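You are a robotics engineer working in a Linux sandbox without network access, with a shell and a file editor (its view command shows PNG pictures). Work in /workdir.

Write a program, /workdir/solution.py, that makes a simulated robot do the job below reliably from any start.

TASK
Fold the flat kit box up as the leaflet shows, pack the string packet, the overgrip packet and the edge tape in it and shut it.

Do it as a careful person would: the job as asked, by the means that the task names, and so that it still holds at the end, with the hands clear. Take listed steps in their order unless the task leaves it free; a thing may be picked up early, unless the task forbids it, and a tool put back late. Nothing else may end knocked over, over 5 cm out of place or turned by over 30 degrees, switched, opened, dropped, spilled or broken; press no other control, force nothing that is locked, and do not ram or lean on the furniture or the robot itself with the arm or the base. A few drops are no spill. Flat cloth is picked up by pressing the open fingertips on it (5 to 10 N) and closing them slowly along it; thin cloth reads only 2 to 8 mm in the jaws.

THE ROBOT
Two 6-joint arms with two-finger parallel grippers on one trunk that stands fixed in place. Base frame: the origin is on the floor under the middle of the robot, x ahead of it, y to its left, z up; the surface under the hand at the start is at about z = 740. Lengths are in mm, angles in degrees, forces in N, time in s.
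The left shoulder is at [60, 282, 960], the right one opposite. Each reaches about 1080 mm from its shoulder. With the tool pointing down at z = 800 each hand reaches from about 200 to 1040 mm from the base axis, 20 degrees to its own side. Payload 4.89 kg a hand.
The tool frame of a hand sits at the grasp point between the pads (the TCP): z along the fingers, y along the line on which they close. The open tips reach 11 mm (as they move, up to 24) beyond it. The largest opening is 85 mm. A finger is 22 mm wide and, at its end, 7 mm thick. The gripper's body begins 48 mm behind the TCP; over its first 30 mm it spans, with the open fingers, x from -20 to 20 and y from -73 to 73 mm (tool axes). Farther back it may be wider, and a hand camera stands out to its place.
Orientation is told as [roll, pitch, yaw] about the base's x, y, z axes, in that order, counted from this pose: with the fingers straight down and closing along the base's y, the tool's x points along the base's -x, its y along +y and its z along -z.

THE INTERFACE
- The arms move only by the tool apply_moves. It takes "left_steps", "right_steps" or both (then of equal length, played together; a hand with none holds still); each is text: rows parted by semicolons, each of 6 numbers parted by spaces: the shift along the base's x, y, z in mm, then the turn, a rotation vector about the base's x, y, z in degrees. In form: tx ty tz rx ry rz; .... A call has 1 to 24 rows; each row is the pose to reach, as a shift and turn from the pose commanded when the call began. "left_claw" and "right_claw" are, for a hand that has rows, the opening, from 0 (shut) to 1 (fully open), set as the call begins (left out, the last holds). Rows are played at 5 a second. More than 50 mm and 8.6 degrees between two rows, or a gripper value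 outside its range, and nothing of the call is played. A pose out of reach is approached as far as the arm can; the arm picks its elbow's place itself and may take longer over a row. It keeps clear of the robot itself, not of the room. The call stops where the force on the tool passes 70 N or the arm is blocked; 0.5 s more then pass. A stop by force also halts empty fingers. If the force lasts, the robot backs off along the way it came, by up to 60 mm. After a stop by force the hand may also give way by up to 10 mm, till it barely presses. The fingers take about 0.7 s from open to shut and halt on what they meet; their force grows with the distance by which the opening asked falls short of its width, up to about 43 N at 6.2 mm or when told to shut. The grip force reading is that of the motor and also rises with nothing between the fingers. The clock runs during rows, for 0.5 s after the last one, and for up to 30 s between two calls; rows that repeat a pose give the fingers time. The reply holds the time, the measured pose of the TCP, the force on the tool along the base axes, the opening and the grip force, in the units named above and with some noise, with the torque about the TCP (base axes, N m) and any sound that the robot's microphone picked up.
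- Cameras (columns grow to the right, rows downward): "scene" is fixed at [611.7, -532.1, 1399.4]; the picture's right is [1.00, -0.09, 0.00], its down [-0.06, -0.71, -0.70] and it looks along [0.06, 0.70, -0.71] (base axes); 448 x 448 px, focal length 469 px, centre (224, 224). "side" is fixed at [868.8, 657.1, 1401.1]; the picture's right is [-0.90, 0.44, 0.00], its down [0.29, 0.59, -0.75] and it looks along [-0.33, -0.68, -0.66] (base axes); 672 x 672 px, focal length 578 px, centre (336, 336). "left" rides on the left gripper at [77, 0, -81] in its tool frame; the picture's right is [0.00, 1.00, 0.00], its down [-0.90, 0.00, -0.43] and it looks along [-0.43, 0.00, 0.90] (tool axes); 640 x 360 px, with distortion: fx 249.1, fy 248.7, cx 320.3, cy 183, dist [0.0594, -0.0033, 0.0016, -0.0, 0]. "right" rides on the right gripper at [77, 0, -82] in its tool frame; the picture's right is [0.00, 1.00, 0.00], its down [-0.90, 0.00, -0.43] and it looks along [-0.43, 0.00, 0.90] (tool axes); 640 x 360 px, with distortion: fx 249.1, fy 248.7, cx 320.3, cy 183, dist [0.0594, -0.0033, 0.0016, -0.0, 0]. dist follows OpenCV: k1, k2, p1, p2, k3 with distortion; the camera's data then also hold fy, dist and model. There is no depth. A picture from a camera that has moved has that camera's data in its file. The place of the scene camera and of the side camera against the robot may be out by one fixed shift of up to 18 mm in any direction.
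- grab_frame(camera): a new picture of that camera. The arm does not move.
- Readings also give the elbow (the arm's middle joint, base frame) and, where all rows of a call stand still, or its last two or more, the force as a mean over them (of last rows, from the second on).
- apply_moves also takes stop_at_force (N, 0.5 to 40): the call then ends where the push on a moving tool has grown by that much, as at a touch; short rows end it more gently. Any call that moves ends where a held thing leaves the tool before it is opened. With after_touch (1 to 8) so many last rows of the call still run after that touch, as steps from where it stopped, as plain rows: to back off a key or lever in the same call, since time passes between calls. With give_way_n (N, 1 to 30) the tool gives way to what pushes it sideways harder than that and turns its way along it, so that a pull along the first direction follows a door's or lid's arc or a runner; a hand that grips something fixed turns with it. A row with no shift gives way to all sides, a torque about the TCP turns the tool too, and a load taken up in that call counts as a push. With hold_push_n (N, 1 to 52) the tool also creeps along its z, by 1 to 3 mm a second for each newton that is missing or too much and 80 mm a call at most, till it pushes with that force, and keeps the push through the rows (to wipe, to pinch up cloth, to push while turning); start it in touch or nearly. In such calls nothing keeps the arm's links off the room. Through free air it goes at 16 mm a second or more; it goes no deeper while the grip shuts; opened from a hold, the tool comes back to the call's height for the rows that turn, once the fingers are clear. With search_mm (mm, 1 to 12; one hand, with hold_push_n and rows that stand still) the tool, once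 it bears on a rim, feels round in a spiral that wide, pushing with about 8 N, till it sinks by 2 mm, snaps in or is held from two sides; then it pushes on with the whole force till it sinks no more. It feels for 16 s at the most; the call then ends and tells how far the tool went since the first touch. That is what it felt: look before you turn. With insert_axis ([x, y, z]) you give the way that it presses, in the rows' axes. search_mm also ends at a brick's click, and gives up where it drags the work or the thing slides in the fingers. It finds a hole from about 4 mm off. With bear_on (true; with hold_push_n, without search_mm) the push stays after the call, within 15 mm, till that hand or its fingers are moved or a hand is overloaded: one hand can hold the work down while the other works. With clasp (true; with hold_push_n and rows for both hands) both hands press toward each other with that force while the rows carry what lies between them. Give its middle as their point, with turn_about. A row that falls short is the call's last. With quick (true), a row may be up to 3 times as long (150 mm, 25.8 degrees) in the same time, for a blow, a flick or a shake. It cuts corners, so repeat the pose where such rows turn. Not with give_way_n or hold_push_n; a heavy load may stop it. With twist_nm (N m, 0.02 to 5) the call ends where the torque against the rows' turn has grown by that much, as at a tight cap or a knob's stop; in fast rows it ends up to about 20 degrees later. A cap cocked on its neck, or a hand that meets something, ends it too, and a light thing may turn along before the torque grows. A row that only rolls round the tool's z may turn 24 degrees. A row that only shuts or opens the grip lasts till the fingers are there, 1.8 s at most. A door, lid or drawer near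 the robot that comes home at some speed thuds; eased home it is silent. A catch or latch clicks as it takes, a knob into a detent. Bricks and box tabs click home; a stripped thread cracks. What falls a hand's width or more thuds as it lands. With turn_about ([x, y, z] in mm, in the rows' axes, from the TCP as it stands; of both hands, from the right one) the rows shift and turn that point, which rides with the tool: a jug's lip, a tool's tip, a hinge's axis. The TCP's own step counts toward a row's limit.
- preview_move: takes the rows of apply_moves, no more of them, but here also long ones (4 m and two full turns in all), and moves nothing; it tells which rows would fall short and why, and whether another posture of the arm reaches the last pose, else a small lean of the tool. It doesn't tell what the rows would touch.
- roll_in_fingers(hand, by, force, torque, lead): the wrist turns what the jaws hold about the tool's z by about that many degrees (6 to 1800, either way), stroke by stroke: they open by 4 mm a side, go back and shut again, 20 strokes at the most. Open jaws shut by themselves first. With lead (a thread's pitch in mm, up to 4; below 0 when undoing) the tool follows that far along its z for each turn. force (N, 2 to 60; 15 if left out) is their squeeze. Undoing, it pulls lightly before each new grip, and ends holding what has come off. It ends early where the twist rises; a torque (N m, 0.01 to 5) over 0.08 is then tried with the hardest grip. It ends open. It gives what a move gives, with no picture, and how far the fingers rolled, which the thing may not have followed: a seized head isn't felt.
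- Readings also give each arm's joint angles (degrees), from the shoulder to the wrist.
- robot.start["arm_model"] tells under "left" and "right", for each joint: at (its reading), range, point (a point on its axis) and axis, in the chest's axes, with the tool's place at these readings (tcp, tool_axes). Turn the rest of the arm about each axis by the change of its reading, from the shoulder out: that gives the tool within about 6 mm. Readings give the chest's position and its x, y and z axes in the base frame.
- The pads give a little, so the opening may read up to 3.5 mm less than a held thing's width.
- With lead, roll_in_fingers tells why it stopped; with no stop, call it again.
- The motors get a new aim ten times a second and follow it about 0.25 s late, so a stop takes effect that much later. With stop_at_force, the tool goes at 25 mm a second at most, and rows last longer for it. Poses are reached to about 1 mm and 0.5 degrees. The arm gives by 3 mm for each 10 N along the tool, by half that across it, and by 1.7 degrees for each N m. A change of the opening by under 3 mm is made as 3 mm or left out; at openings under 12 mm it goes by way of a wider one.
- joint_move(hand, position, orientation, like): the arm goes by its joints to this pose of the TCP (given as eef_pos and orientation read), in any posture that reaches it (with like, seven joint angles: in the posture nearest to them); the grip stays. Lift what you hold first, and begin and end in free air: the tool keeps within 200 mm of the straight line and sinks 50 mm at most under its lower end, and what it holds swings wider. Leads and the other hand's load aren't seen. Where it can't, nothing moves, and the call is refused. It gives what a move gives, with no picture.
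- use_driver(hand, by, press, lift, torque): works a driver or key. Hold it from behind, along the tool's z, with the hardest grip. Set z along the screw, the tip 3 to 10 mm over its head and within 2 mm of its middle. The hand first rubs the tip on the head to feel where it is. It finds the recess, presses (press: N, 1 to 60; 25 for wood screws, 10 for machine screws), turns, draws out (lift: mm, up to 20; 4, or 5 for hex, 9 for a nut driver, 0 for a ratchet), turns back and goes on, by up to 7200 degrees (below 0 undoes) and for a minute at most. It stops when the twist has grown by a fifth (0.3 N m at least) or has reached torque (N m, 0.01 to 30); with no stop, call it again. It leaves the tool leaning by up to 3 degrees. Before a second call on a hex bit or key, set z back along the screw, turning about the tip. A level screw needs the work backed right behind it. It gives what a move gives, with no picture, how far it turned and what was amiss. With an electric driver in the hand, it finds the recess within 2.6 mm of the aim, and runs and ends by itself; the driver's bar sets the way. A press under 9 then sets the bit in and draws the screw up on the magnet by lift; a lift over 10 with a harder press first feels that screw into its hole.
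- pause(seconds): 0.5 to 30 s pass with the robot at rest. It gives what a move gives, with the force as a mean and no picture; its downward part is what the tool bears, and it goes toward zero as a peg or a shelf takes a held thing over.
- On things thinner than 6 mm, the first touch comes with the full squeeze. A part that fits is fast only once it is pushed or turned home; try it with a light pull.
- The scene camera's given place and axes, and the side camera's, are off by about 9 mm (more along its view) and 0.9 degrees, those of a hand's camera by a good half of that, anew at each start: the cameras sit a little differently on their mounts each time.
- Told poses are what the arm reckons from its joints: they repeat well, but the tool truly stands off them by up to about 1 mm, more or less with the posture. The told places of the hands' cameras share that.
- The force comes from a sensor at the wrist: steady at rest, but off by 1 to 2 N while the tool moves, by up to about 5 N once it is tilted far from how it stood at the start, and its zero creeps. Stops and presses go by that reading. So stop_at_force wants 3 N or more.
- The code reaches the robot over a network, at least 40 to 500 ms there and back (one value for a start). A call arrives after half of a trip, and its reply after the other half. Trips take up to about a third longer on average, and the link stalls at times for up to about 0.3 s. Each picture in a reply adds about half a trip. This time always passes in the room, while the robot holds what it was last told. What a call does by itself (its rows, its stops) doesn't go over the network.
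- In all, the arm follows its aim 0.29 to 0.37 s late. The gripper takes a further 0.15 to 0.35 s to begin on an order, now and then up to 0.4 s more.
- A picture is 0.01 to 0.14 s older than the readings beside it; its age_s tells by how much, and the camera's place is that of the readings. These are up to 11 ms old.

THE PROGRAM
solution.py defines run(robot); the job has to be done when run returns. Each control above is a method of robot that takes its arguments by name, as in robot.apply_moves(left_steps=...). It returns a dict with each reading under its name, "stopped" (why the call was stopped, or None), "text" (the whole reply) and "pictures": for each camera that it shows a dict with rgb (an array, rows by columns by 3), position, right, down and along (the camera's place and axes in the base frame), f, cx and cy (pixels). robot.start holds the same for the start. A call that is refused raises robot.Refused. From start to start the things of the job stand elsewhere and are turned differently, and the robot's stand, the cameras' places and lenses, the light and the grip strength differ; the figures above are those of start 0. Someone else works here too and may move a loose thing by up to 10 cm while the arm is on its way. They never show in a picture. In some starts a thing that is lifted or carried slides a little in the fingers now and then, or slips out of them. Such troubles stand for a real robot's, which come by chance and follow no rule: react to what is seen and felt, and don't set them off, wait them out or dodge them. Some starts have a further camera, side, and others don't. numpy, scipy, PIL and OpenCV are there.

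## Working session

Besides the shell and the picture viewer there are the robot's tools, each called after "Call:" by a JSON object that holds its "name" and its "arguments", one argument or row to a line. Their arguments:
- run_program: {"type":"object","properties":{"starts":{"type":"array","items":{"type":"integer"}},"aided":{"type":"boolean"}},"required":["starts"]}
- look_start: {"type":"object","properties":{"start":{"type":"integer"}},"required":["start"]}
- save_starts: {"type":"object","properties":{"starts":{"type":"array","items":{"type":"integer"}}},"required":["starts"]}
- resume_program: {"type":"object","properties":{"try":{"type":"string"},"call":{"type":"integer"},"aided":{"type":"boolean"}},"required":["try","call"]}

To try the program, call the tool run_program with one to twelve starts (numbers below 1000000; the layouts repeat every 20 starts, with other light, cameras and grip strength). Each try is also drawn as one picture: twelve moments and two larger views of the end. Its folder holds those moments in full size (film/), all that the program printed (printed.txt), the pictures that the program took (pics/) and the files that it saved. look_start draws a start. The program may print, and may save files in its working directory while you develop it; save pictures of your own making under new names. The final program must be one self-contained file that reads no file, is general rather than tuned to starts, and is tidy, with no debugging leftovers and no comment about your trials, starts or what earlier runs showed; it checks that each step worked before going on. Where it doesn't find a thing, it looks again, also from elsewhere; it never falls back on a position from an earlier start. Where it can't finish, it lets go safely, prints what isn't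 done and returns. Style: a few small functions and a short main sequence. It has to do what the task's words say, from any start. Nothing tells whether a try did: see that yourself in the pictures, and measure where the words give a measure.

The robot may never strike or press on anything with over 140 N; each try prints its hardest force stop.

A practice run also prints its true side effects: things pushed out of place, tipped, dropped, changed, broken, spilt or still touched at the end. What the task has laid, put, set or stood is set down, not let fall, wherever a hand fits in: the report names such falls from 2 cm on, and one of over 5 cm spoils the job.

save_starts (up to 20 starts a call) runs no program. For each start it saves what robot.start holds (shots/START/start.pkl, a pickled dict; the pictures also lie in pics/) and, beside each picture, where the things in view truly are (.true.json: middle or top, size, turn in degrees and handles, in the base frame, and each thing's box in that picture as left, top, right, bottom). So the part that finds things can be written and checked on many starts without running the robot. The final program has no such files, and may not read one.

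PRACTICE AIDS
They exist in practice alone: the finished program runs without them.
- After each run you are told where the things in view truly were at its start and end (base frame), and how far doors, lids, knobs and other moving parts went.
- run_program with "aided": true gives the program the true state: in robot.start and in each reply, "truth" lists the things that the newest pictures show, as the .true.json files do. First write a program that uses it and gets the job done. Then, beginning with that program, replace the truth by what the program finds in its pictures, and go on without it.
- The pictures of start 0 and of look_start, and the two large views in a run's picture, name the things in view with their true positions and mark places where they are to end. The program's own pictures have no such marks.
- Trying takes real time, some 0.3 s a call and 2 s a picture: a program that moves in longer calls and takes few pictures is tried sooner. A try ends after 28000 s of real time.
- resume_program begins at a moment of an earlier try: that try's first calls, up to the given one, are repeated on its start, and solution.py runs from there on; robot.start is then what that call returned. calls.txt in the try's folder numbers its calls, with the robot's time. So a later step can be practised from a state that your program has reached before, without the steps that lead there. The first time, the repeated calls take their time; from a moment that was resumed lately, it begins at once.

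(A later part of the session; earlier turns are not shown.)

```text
truly, at the start (base frame, mm): flat kit box middle [608.0, 103.0, 741.0], turned -95.0 degrees; string packet middle [606.0, 339.0, 748.0], turned -103.0 degrees; flat kit box inside top [610.0, 103.0, 743.0], turned -95.0 degrees; overgrip packet middle [657.0, -172.0, 749.0], turned -101.0 degrees; edge tape middle [764.0, -174.0, 749.0], turned -95.0 degrees; flat kit box right back ear middle [687.0, -23.0, 741.0], turned to 0.0 degrees (shut 90.0, open 0.0); flat kit box right side middle [597.0, -15.0, 741.0], turned to 0.0 degrees (shut 90.0, open 0.0); flat kit box right front ear middle [505.0, -6.0, 741.0], turned to -0.0 degrees (shut 90.0, open 0.0); flat kit box right lid wing middle [776.0, -22.0, 741.0], turned to 0.0 degrees (shut 90.0, open 0.0); flat kit box left front ear middle [527.0, 229.0, 741.0], turned to -0.0 degrees (shut 90.0, open 0.0); flat kit box left side middle [619.0, 220.0, 741.0], turned to 0.0 degrees (shut 90.0, open 0.0); flat kit box wall top middle [493.0, 114.0, 741.0], turned to -0.0 degrees (shut 90.0, open 0.0); flat kit box front wall middle [518.0, 111.0, 741.0], turned to -0.0 degrees (shut 90.0, open 0.0); flat kit box inner wall middle [469.0, 116.0, 741.0], turned to 0.0 degrees (shut 90.0, open 0.0); flat kit box back wall middle [699.0, 94.0, 741.0], turned to -0.0 degrees (shut 90.0, open 0.0); flat kit box left back ear middle [709.0, 212.0, 741.0], turned to 0.0 degrees (shut 90.0, open 0.0)
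truly, at the end (base frame, mm): flat kit box middle [561.0, 107.0, 741.0], turned -95.0 degrees; string packet middle [571.0, 159.0, 751.0], turned -95.0 degrees; flat kit box inside top [563.0, 106.0, 743.0], turned -95.0 degrees; overgrip packet middle [561.0, 51.0, 752.0], turned -95.0 degrees; edge tape middle [567.0, 102.0, 752.0], turned -95.0 degrees; flat kit box left lid wing middle [573.0, 197.0, 769.0], turned to 93.3 degrees (shut 90.0, open 0.0); flat kit box right lid wing middle [557.0, 16.0, 769.0], turned to 93.4 degrees (shut 90.0, open 0.0); flat kit box right back ear middle [620.0, 29.0, 763.0], turned to 89.3 degrees (shut 90.0, open 0.0); flat kit box left back ear middle [633.0, 173.0, 763.0], turned to 89.3 degrees (shut 90.0, open 0.0); flat kit box left side middle [569.0, 203.0, 763.0], turned to 89.4 degrees (shut 90.0, open 0.0); flat kit box right side middle [552.0, 10.0, 763.0], turned to 89.4 degrees (shut 90.0, open 0.0); flat kit box lid middle [568.0, 106.0, 785.0], turned to 92.8 degrees (shut 90.0, open 0.0); flat kit box back wall middle [631.0, 101.0, 763.0], turned to 87.0 degrees (shut 90.0, open 0.0); flat kit box left front ear middle [501.0, 182.0, 763.0], turned to 89.5 degrees (shut 90.0, open 0.0); flat kit box right front ear middle [489.0, 43.0, 763.0], turned to 89.5 degrees (shut 90.0, open 0.0); flat kit box wall top middle [495.0, 112.0, 785.0], turned to 81.8 degrees (shut 90.0, open 0.0)
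truly, parts that move: flat kit box right back ear turns from 90 (shut) to 0 (open) degrees: 0 at the start, -24.6 to 167.9 on the way, 89.3 at the end; flat kit box right side turns from 90 (shut) to 0 (open) degrees: 0 at the start, 0 to 145.4 on the way, 89.4 at the end; flat kit box right front ear turns from 90 (shut) to 0 (open) degrees: -0 at the start, -24.6 to 167.5 on the way, 89.5 at the end; flat kit box right lid wing turns from 90 (shut) to 0 (open) degrees: 0 at the start, 0 to 172 on the way, 93.4 at the end; flat kit box left front ear turns from 90 (shut) to 0 (open) degrees: -0 at the start, -24.9 to 168.1 on the way, 89.5 at the end; flat kit box left side turns from 90 (shut) to 0 (open) degrees: 0 at the start, 0 to 145.5 on the way, 89.4 at the end; flat kit box wall top turns from 90 (shut) to 0 (open) degrees: -0 at the start, -0 to 82 on the way, 81.8 at the end; flat kit box front wall turns from 90 (shut) to 0 (open) degrees: -0 at the start, -0.2 to 90.7 on the way, 89.4 at the end
The box is folded, packed and shut.

start 2005: the program ran to its end; ended at 675 s after 345 calls; force stops 0; side effects: none; picture: runs/046_start2005/film.png
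truly, at the start (base frame, mm): flat kit box middle [592.0, 7.0, 741.0], turned -76.0 degrees; string packet middle [650.0, 299.0, 748.0], turned -78.0 degrees; flat kit box inside top [594.0, 7.0, 743.0], turned -76.0 degrees; overgrip packet middle [587.0, -254.0, 749.0], turned -86.0 degrees; edge tape middle [732.0, -263.0, 749.0], turned -96.0 degrees; flat kit box left back ear middle [651.0, 143.0, 741.0], turned to 0.0 degrees (shut 90.0, open 0.0); flat kit box left lid wing middle [740.0, 154.0, 741.0], turned to 0.0 degrees (shut 90.0, open 0.0); flat kit box left side middle [564.0, 122.0, 741.0], turned to 0.0 degrees (shut 90.0, open 0.0); flat kit box back wall middle [680.0, 28.0, 741.0], turned to -0.0 degrees (shut 90.0, open 0.0); flat kit box lid middle [763.0, 49.0, 741.0], turned to -0.0 degrees (shut 90.0, open 0.0); flat kit box right front ear middle [530.0, -130.0, 741.0], turned to -0.0 degrees (shut 90.0, open 0.0); flat kit box lid flap middle [842.0, 68.0, 741.0], turned to 0.0 degrees (shut 90.0, open 0.0); flat kit box left front ear middle [474.0, 99.0, 741.0], turned to -0.0 degrees (shut 90.0, open 0.0); flat kit box right side middle [620.0, -108.0, 741.0], turned to 0.0 degrees (shut 90.0, open 0.0); flat kit box front wall middle [504.0, -15.0, 741.0], turned to -0.0 degrees (shut 90.0, open 0.0); flat kit box right back ear middle [708.0, -86.0, 741.0], turned to 0.0 degrees (shut 90.0, open 0.0)
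truly, at the end (base frame, mm): flat kit box middle [551.0, -3.0, 741.0], turned -76.0 degrees; string packet middle [545.0, 51.0, 751.0], turned -75.0 degrees; flat kit box inside top [553.0, -2.0, 743.0], turned -76.0 degrees; edge tape middle [558.0, -5.0, 752.0], turned -96.0 degrees; flat kit box left lid wing middle [533.0, 86.0, 768.0], turned to 93.3 degrees (shut 90.0, open 0.0); flat kit box right lid wing middle [578.0, -90.0, 768.0], turned to 93.5 degrees (shut 90.0, open 0.0); flat kit box left back ear middle [597.0, 84.0, 763.0], turned to 89.3 degrees (shut 90.0, open 0.0); flat kit box left side middle [527.0, 91.0, 763.0], turned to 89.4 degrees (shut 90.0, open 0.0); flat kit box right side middle [575.0, -97.0, 763.0], turned to 89.4 degrees (shut 90.0, open 0.0); flat kit box lid middle [558.0, -1.0, 784.0], turned to 92.9 degrees (shut 90.0, open 0.0); flat kit box back wall middle [619.0, 15.0, 763.0], turned to 87.1 degrees (shut 90.0, open 0.0); flat kit box right front ear middle [504.0, -87.0, 763.0], turned to 89.5 degrees (shut 90.0, open 0.0); flat kit box left front ear middle [470.0, 48.0, 763.0], turned to 89.5 degrees (shut 90.0, open 0.0); flat kit box wall top middle [487.0, -19.0, 785.0], turned to 88.9 degrees (shut 90.0, open 0.0); flat kit box lid flap middle [495.0, -17.0, 767.0], turned to 86.5 degrees (shut 90.0, open 0.0); flat kit box inner wall middle [491.0, -18.0, 764.0], turned to 90.1 degrees (shut 90.0, open 0.0)
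truly, parts that move: flat kit box left back ear turns from 90 (shut) to 0 (open) degrees: 0 at the start, -25 to 168.6 on the way, 89.3 at the end; flat kit box left lid wing turns from 90 (shut) to 0 (open) degrees: 0 at the start, 0 to 172 on the way, 93.3 at the end; flat kit box left side turns from 90 (shut) to 0 (open) degrees: 0 at the start, 0 to 145.6 on the way, 89.4 at the end; flat kit box back wall turns from 90 (shut) to 0 (open) degrees: -0 at the start, -0.5 to 87.1 on the way, 87.1 at the end; flat kit box lid turns from 90 (shut) to 0 (open) degrees: -0 at the start, -0.1 to 93 on the way, 92.9 at the end; flat kit box right front ear turns from 90 (shut) to 0 (open) degrees: -0 at the start, -21.7 to 167.6 on the way, 89.5 at the end; flat kit box lid flap turns from 90 (shut) to 0 (open) degrees: 0 at the start, 0 to 129.4 on the way, 86.5 at the end; flat kit box left front ear turns from 90 (shut) to 0 (open) degrees: -0 at the start, -25 to 168.3 on the way, 89.5 at the end
The box is folded, packed and shut.

start 3013: the program ran to its end; ended at 632 s after 340 calls; force stops 0; side effects: none; picture: runs/046_start3013/film.png
truly, at the start (base frame, mm): flat kit box middle [635.0, 53.0, 741.0], turned -90.0 degrees; string packet middle [612.0, 304.0, 748.0], turned -60.0 degrees; flat kit box inside top [636.0, 53.0, 743.0], turned -90.0 degrees; overgrip packet middle [596.0, -232.0, 749.0], turned -91.0 degrees; edge tape middle [757.0, -199.0, 749.0], turned -88.0 degrees; flat kit box left side middle [635.0, 171.0, 741.0], turned to 0.0 degrees (shut 90.0, open 0.0); flat kit box left front ear middle [542.0, 171.0, 741.0], turned to -0.0 degrees (shut 90.0, open 0.0); flat kit box left back ear middle [725.0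, 171.0, 741.0], turned to 0.0 degrees (shut 90.0, open 0.0); flat kit box front wall middle [544.0, 53.0, 741.0], turned to -0.0 degrees (shut 90.0, open 0.0); flat kit box wall top middle [519.0, 53.0, 741.0], turned to -0.0 degrees (shut 90.0, open 0.0); flat kit box left lid wing middle [814.0, 161.0, 741.0], turned to 0.0 degrees (shut 90.0, open 0.0); flat kit box inner wall middle [495.0, 53.0, 741.0], turned to 0.0 degrees (shut 90.0, open 0.0); flat kit box back wall middle [725.0, 53.0, 741.0], turned to -0.0 degrees (shut 90.0, open 0.0); flat kit box right side middle [635.0, -65.0, 741.0], turned to 0.0 degrees (shut 90.0, open 0.0); flat kit box right back ear middle [725.0, -65.0, 741.0], turned to 0.0 degrees (shut 90.0, open 0.0); flat kit box right front ear middle [542.0, -65.0, 741.0], turned to -0.0 degrees (shut 90.0, open 0.0)
truly, at the end (base frame, mm): flat kit box middle [595.0, 54.0, 741.0], turned -90.0 degrees; string packet middle [601.0, 108.0, 751.0], turned -90.0 degrees; flat kit box inside top [597.0, 54.0, 743.0], turned -90.0 degrees; flat kit box left lid wing middle [599.0, 146.0, 768.0], turned to 92.3 degrees (shut 90.0, open 0.0); flat kit box right lid wing middle [600.0, -37.0, 768.0], turned to 92.9 degrees (shut 90.0, open 0.0); flat kit box left back ear middle [661.0, 127.0, 763.0], turned to 89.3 degrees (shut 90.0, open 0.0); flat kit box left side middle [595.0, 151.0, 763.0], turned to 89.4 degrees (shut 90.0, open 0.0); flat kit box right side middle [596.0, -42.0, 763.0], turned to 89.4 degrees (shut 90.0, open 0.0); flat kit box lid middle [603.0, 54.0, 785.0], turned to 92.9 degrees (shut 90.0, open 0.0); flat kit box back wall middle [666.0, 55.0, 763.0], turned to 87.0 degrees (shut 90.0, open 0.0); flat kit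 box left front ear middle [529.0, 124.0, 763.0], turned to 89.5 degrees (shut 90.0, open 0.0); flat kit box right front ear middle [530.0, -16.0, 763.0], turned to 89.5 degrees (shut 90.0, open 0.0); flat kit box wall top middle [529.0, 54.0, 785.0], turned to 88.7 degrees (shut 90.0, open 0.0); flat kit box lid flap middle [538.0, 54.0, 767.0], turned to 86.5 degrees (shut 90.0, open 0.0); flat kit box inner wall middle [533.0, 54.0, 764.0], turned to 90.4 degrees (shut 90.0, open 0.0); flat kit box front wall middle [526.0, 54.0, 763.0], turned to 89.3 degrees (shut 90.0, open 0.0)
truly, parts that move: flat kit box left side turns from 90 (shut) to 0 (open) degrees: 0 at the start, 0 to 144.8 on the way, 89.4 at the end; flat kit box left front ear turns from 90 (shut) to 0 (open) degrees: -0 at the start, -22.9 to 167.4 on the way, 89.5 at the end; flat kit box left back ear turns from 90 (shut) to 0 (open) degrees: 0 at the start, -22.8 to 167.8 on the way, 89.3 at the end; flat kit box front wall turns from 90 (shut) to 0 (open) degrees: -0 at the start, -0.2 to 90.6 on the way, 89.3 at the end; flat kit box wall top turns from 90 (shut) to 0 (open) degrees: -0 at the start, -0 to 89.9 on the way, 88.7 at the end; flat kit box left lid wing turns from 90 (shut) to 0 (open) degrees: 0 at the start, 0 to 172 on the way, 92.3 at the end; flat kit box inner wall turns from 90 (shut) to 0 (open) degrees: 0 at the start, 0 to 126.8 on the way, 90.4 at the end; flat kit box back wall turns from 90 (shut) to 0 (open) degrees: -0 at the start, -0.3 to 87 on the way, 87 at the end
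The box is folded, packed and shut.

start 4019: the program ran to its end; ended at 637 s after 352 calls; force stops 0; side effects: none; picture: runs/046_start4019/film.png
truly, at the start (base frame, mm): flat kit box middle [549.0, -3.0, 741.0], turned -63.0 degrees; string packet middle [566.0, 267.0, 748.0], turned -75.0 degrees; flat kit box inside top [551.0, -3.0, 743.0], turned -63.0 degrees; overgrip packet middle [508.0, -289.0, 749.0], turned -94.0 degrees; edge tape middle [669.0, -258.0, 749.0], turned -61.0 degrees; flat kit box left back ear middle [577.0, 142.0, 741.0], turned to 0.0 degrees (shut 90.0, open 0.0); flat kit box left side middle [496.0, 102.0, 741.0], turned to 0.0 degrees (shut 90.0, open 0.0); flat kit box left lid wing middle [661.0, 174.0, 741.0], turned to 0.0 degrees (shut 90.0, open 0.0); flat kit box right front ear middle [520.0, -151.0, 741.0], turned to -0.0 degrees (shut 90.0, open 0.0); flat kit box left front ear middle [413.0, 60.0, 741.0], turned to -0.0 degrees (shut 90.0, open 0.0); flat kit box back wall middle [630.0, 37.0, 741.0], turned to -0.0 degrees (shut 90.0, open 0.0); flat kit box right side middle [603.0, -109.0, 741.0], turned to 0.0 degrees (shut 90.0, open 0.0); flat kit box lid middle [707.0, 76.0, 741.0], turned to 0.0 degrees (shut 90.0, open 0.0); flat kit box front wall middle [468.0, -44.0, 741.0], turned to -0.0 degrees (shut 90.0, open 0.0); flat kit box inner wall middle [424.0, -67.0, 741.0], turned to 0.0 degrees (shut 90.0, open 0.0); flat kit box wall top middle [446.0, -56.0, 741.0], turned to -0.0 degrees (shut 90.0, open 0.0)
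truly, at the end (base frame, mm): flat kit box middle [512.0, -25.0, 741.0], turned -62.0 degrees; string packet middle [493.0, 24.0, 751.0], turned -61.0 degrees; flat kit box inside top [514.0, -24.0, 743.0], turned -62.0 degrees; overgrip packet middle [543.0, -71.0, 752.0], turned -62.0 degrees; edge tape middle [519.0, -24.0, 752.0], turned -60.0 degrees; flat kit box right lid wing middle [559.0, -103.0, 768.0], turned to 92.4 degrees (shut 90.0, open 0.0); flat kit box left lid wing middle [473.0, 58.0, 768.0], turned to 92.3 degrees (shut 90.0, open 0.0); flat kit box left back ear middle [536.0, 70.0, 763.0], turned to 89.3 degrees (shut 90.0, open 0.0); flat kit box right back ear middle [604.0, -58.0, 763.0], turned to 89.3 degrees (shut 90.0, open 0.0); flat kit box right side middle [557.0, -110.0, 763.0], turned to 89.4 degrees (shut 90.0, open 0.0); flat kit box left side middle [467.0, 61.0, 763.0], turned to 89.4 degrees (shut 90.0, open 0.0); flat kit box lid middle [518.0, -21.0, 784.0], turned to 92.9 degrees (shut 90.0, open 0.0); flat kit box back wall middle [574.0, 8.0, 763.0], turned to 87.0 degrees (shut 90.0, open 0.0); flat kit box right front ear middle [486.0, -117.0, 763.0], turned to 89.5 degrees (shut 90.0, open 0.0); flat kit box left front ear middle [421.0, 6.0, 763.0], turned to 89.5 degrees (shut 90.0, open 0.0); flat kit box wall top middle [454.0, -56.0, 785.0], turned to 88.2 degrees (shut 90.0, open 0.0)
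truly, parts that move: flat kit box left back ear turns from 90 (shut) to 0 (open) degrees: 0 at the start, -23.6 to 166.9 on the way, 89.3 at the end; flat kit box left side turns from 90 (shut) to 0 (open) degrees: 0 at the start, 0 to 145.2 on the way, 89.4 at the end; flat kit box left lid wing turns from 90 (shut) to 0 (open) degrees: 0 at the start, 0 to 172 on the way, 92.3 at the end; flat kit box right front ear turns from 90 (shut) to 0 (open) degrees: -0 at the start, -20.5 to 167.7 on the way, 89.5 at the end; flat kit box left front ear turns from 90 (shut) to 0 (open) degrees: -0 at the start, -23.7 to 166.1 on the way, 89.5 at the end; flat kit box back wall turns from 90 (shut) to 0 (open) degrees: -0 at the start, -0.3 to 87 on the way, 87 at the end; flat kit box right side turns from 90 (shut) to 0 (open) degrees: 0 at the start, 0 to 143.9 on the way, 89.4 at the end; flat kit box lid turns from 90 (shut) to 0 (open) degrees: 0 at the start, -0.1 to 93 on the way, 92.9 at the end
The box is folded, packed and shut.
```

```bash
cd /workdir && python3 ends.py 046; for r in runs/045_* runs/046_*; do echo -n "$(basename $r | sed 's/.*start//'):$(grep -c grab_frame $r/calls.txt) "; done; echo; cat src_045/a_motion.py src_045/b_vision.py src_045/c_steps.py src_045/d_job.py | cmp - solution.py && cmp solution.py runs/046_start100/solution.py && echo same; grep -n "^import\|^from\|print(" solution.py; grep -n "#" solution.py
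```

```text
72:53 73:53 74:55 75:55 76:53 77:57 78:55 79:62 81:55 84:57 85:55 91:55 100:55 1011:55 102:55 103:55 106:62 107:55 108:59 109:53 110:57 2005:55 3013:53 4019:59 
same
6:from collections import namedtuple
7:from contextlib import suppress
9:import cv2
10:import numpy as np
11:from scipy.optimize import least_squares
12:from scipy.spatial import ConvexHull
13:from scipy.spatial.transform import Rotation
1123:            print("Trouble with '%s': %s" % (step.name, trouble))
1141:        print("The box is folded, packed and shut.")
1143:        print("Giving up: %s. Not done: %s." % (trouble, "; ".join(s.name for s in steps) if steps else "all of it"))
28:# ---------------------------------------------------------------- geometry
91:# ---------------------------------------------------------------- arms
198:# ---------------------------------------------------------------- the things
285:# ---------------------------------------------------------------- seeing
512:# ---------------------------------------------------------------- folding
852:# ---------------------------------------------------------------- packing
990:# ---------------------------------------------------------------- the job
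```

View /tmp/g.png

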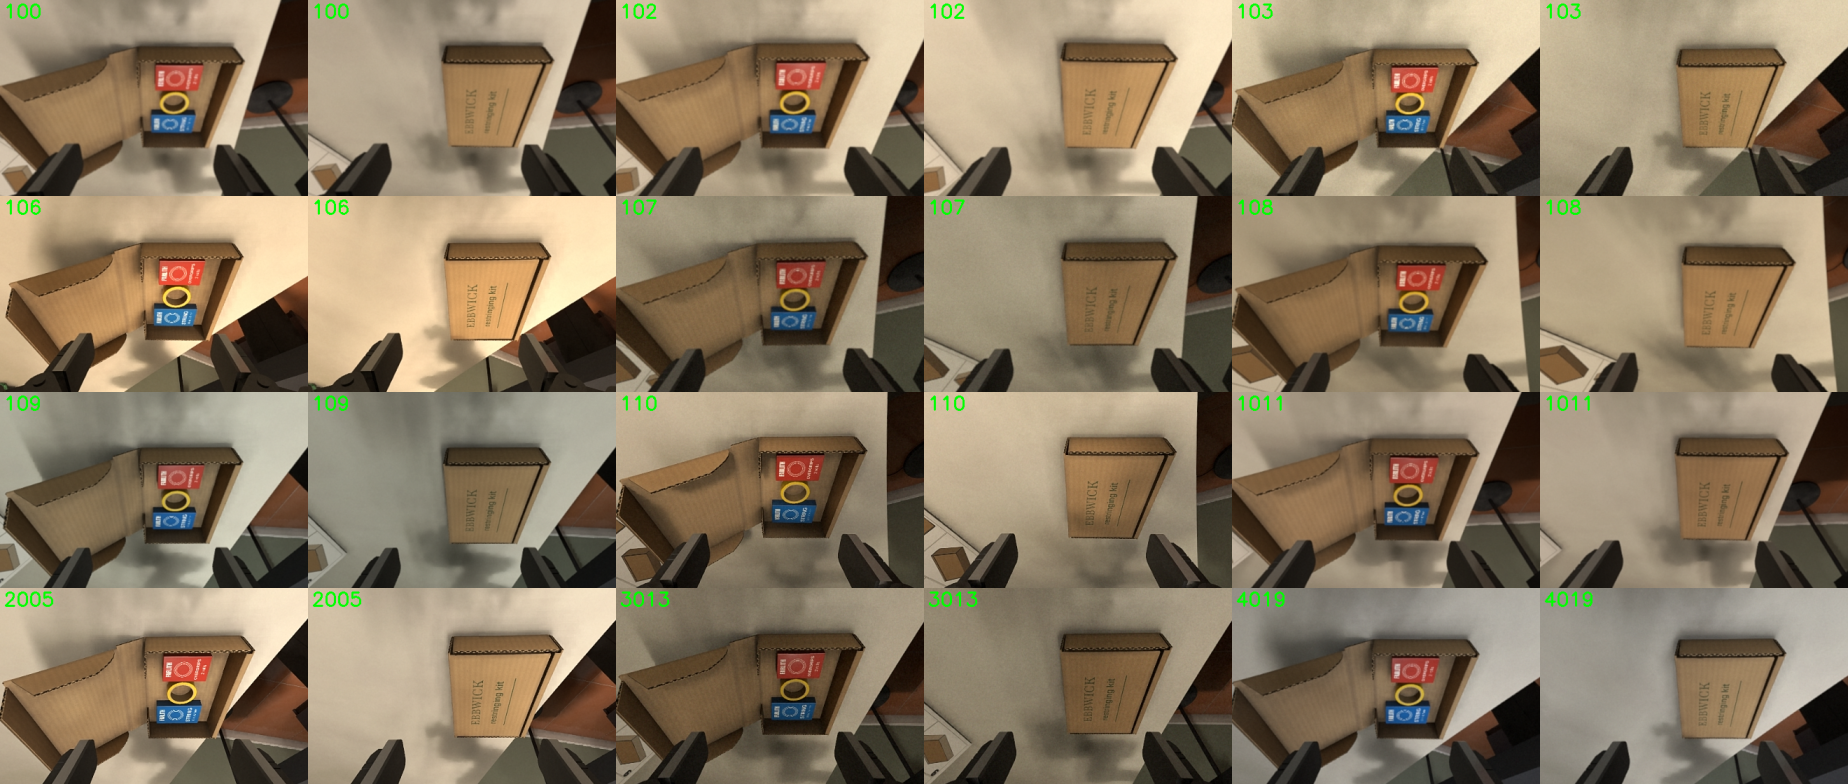

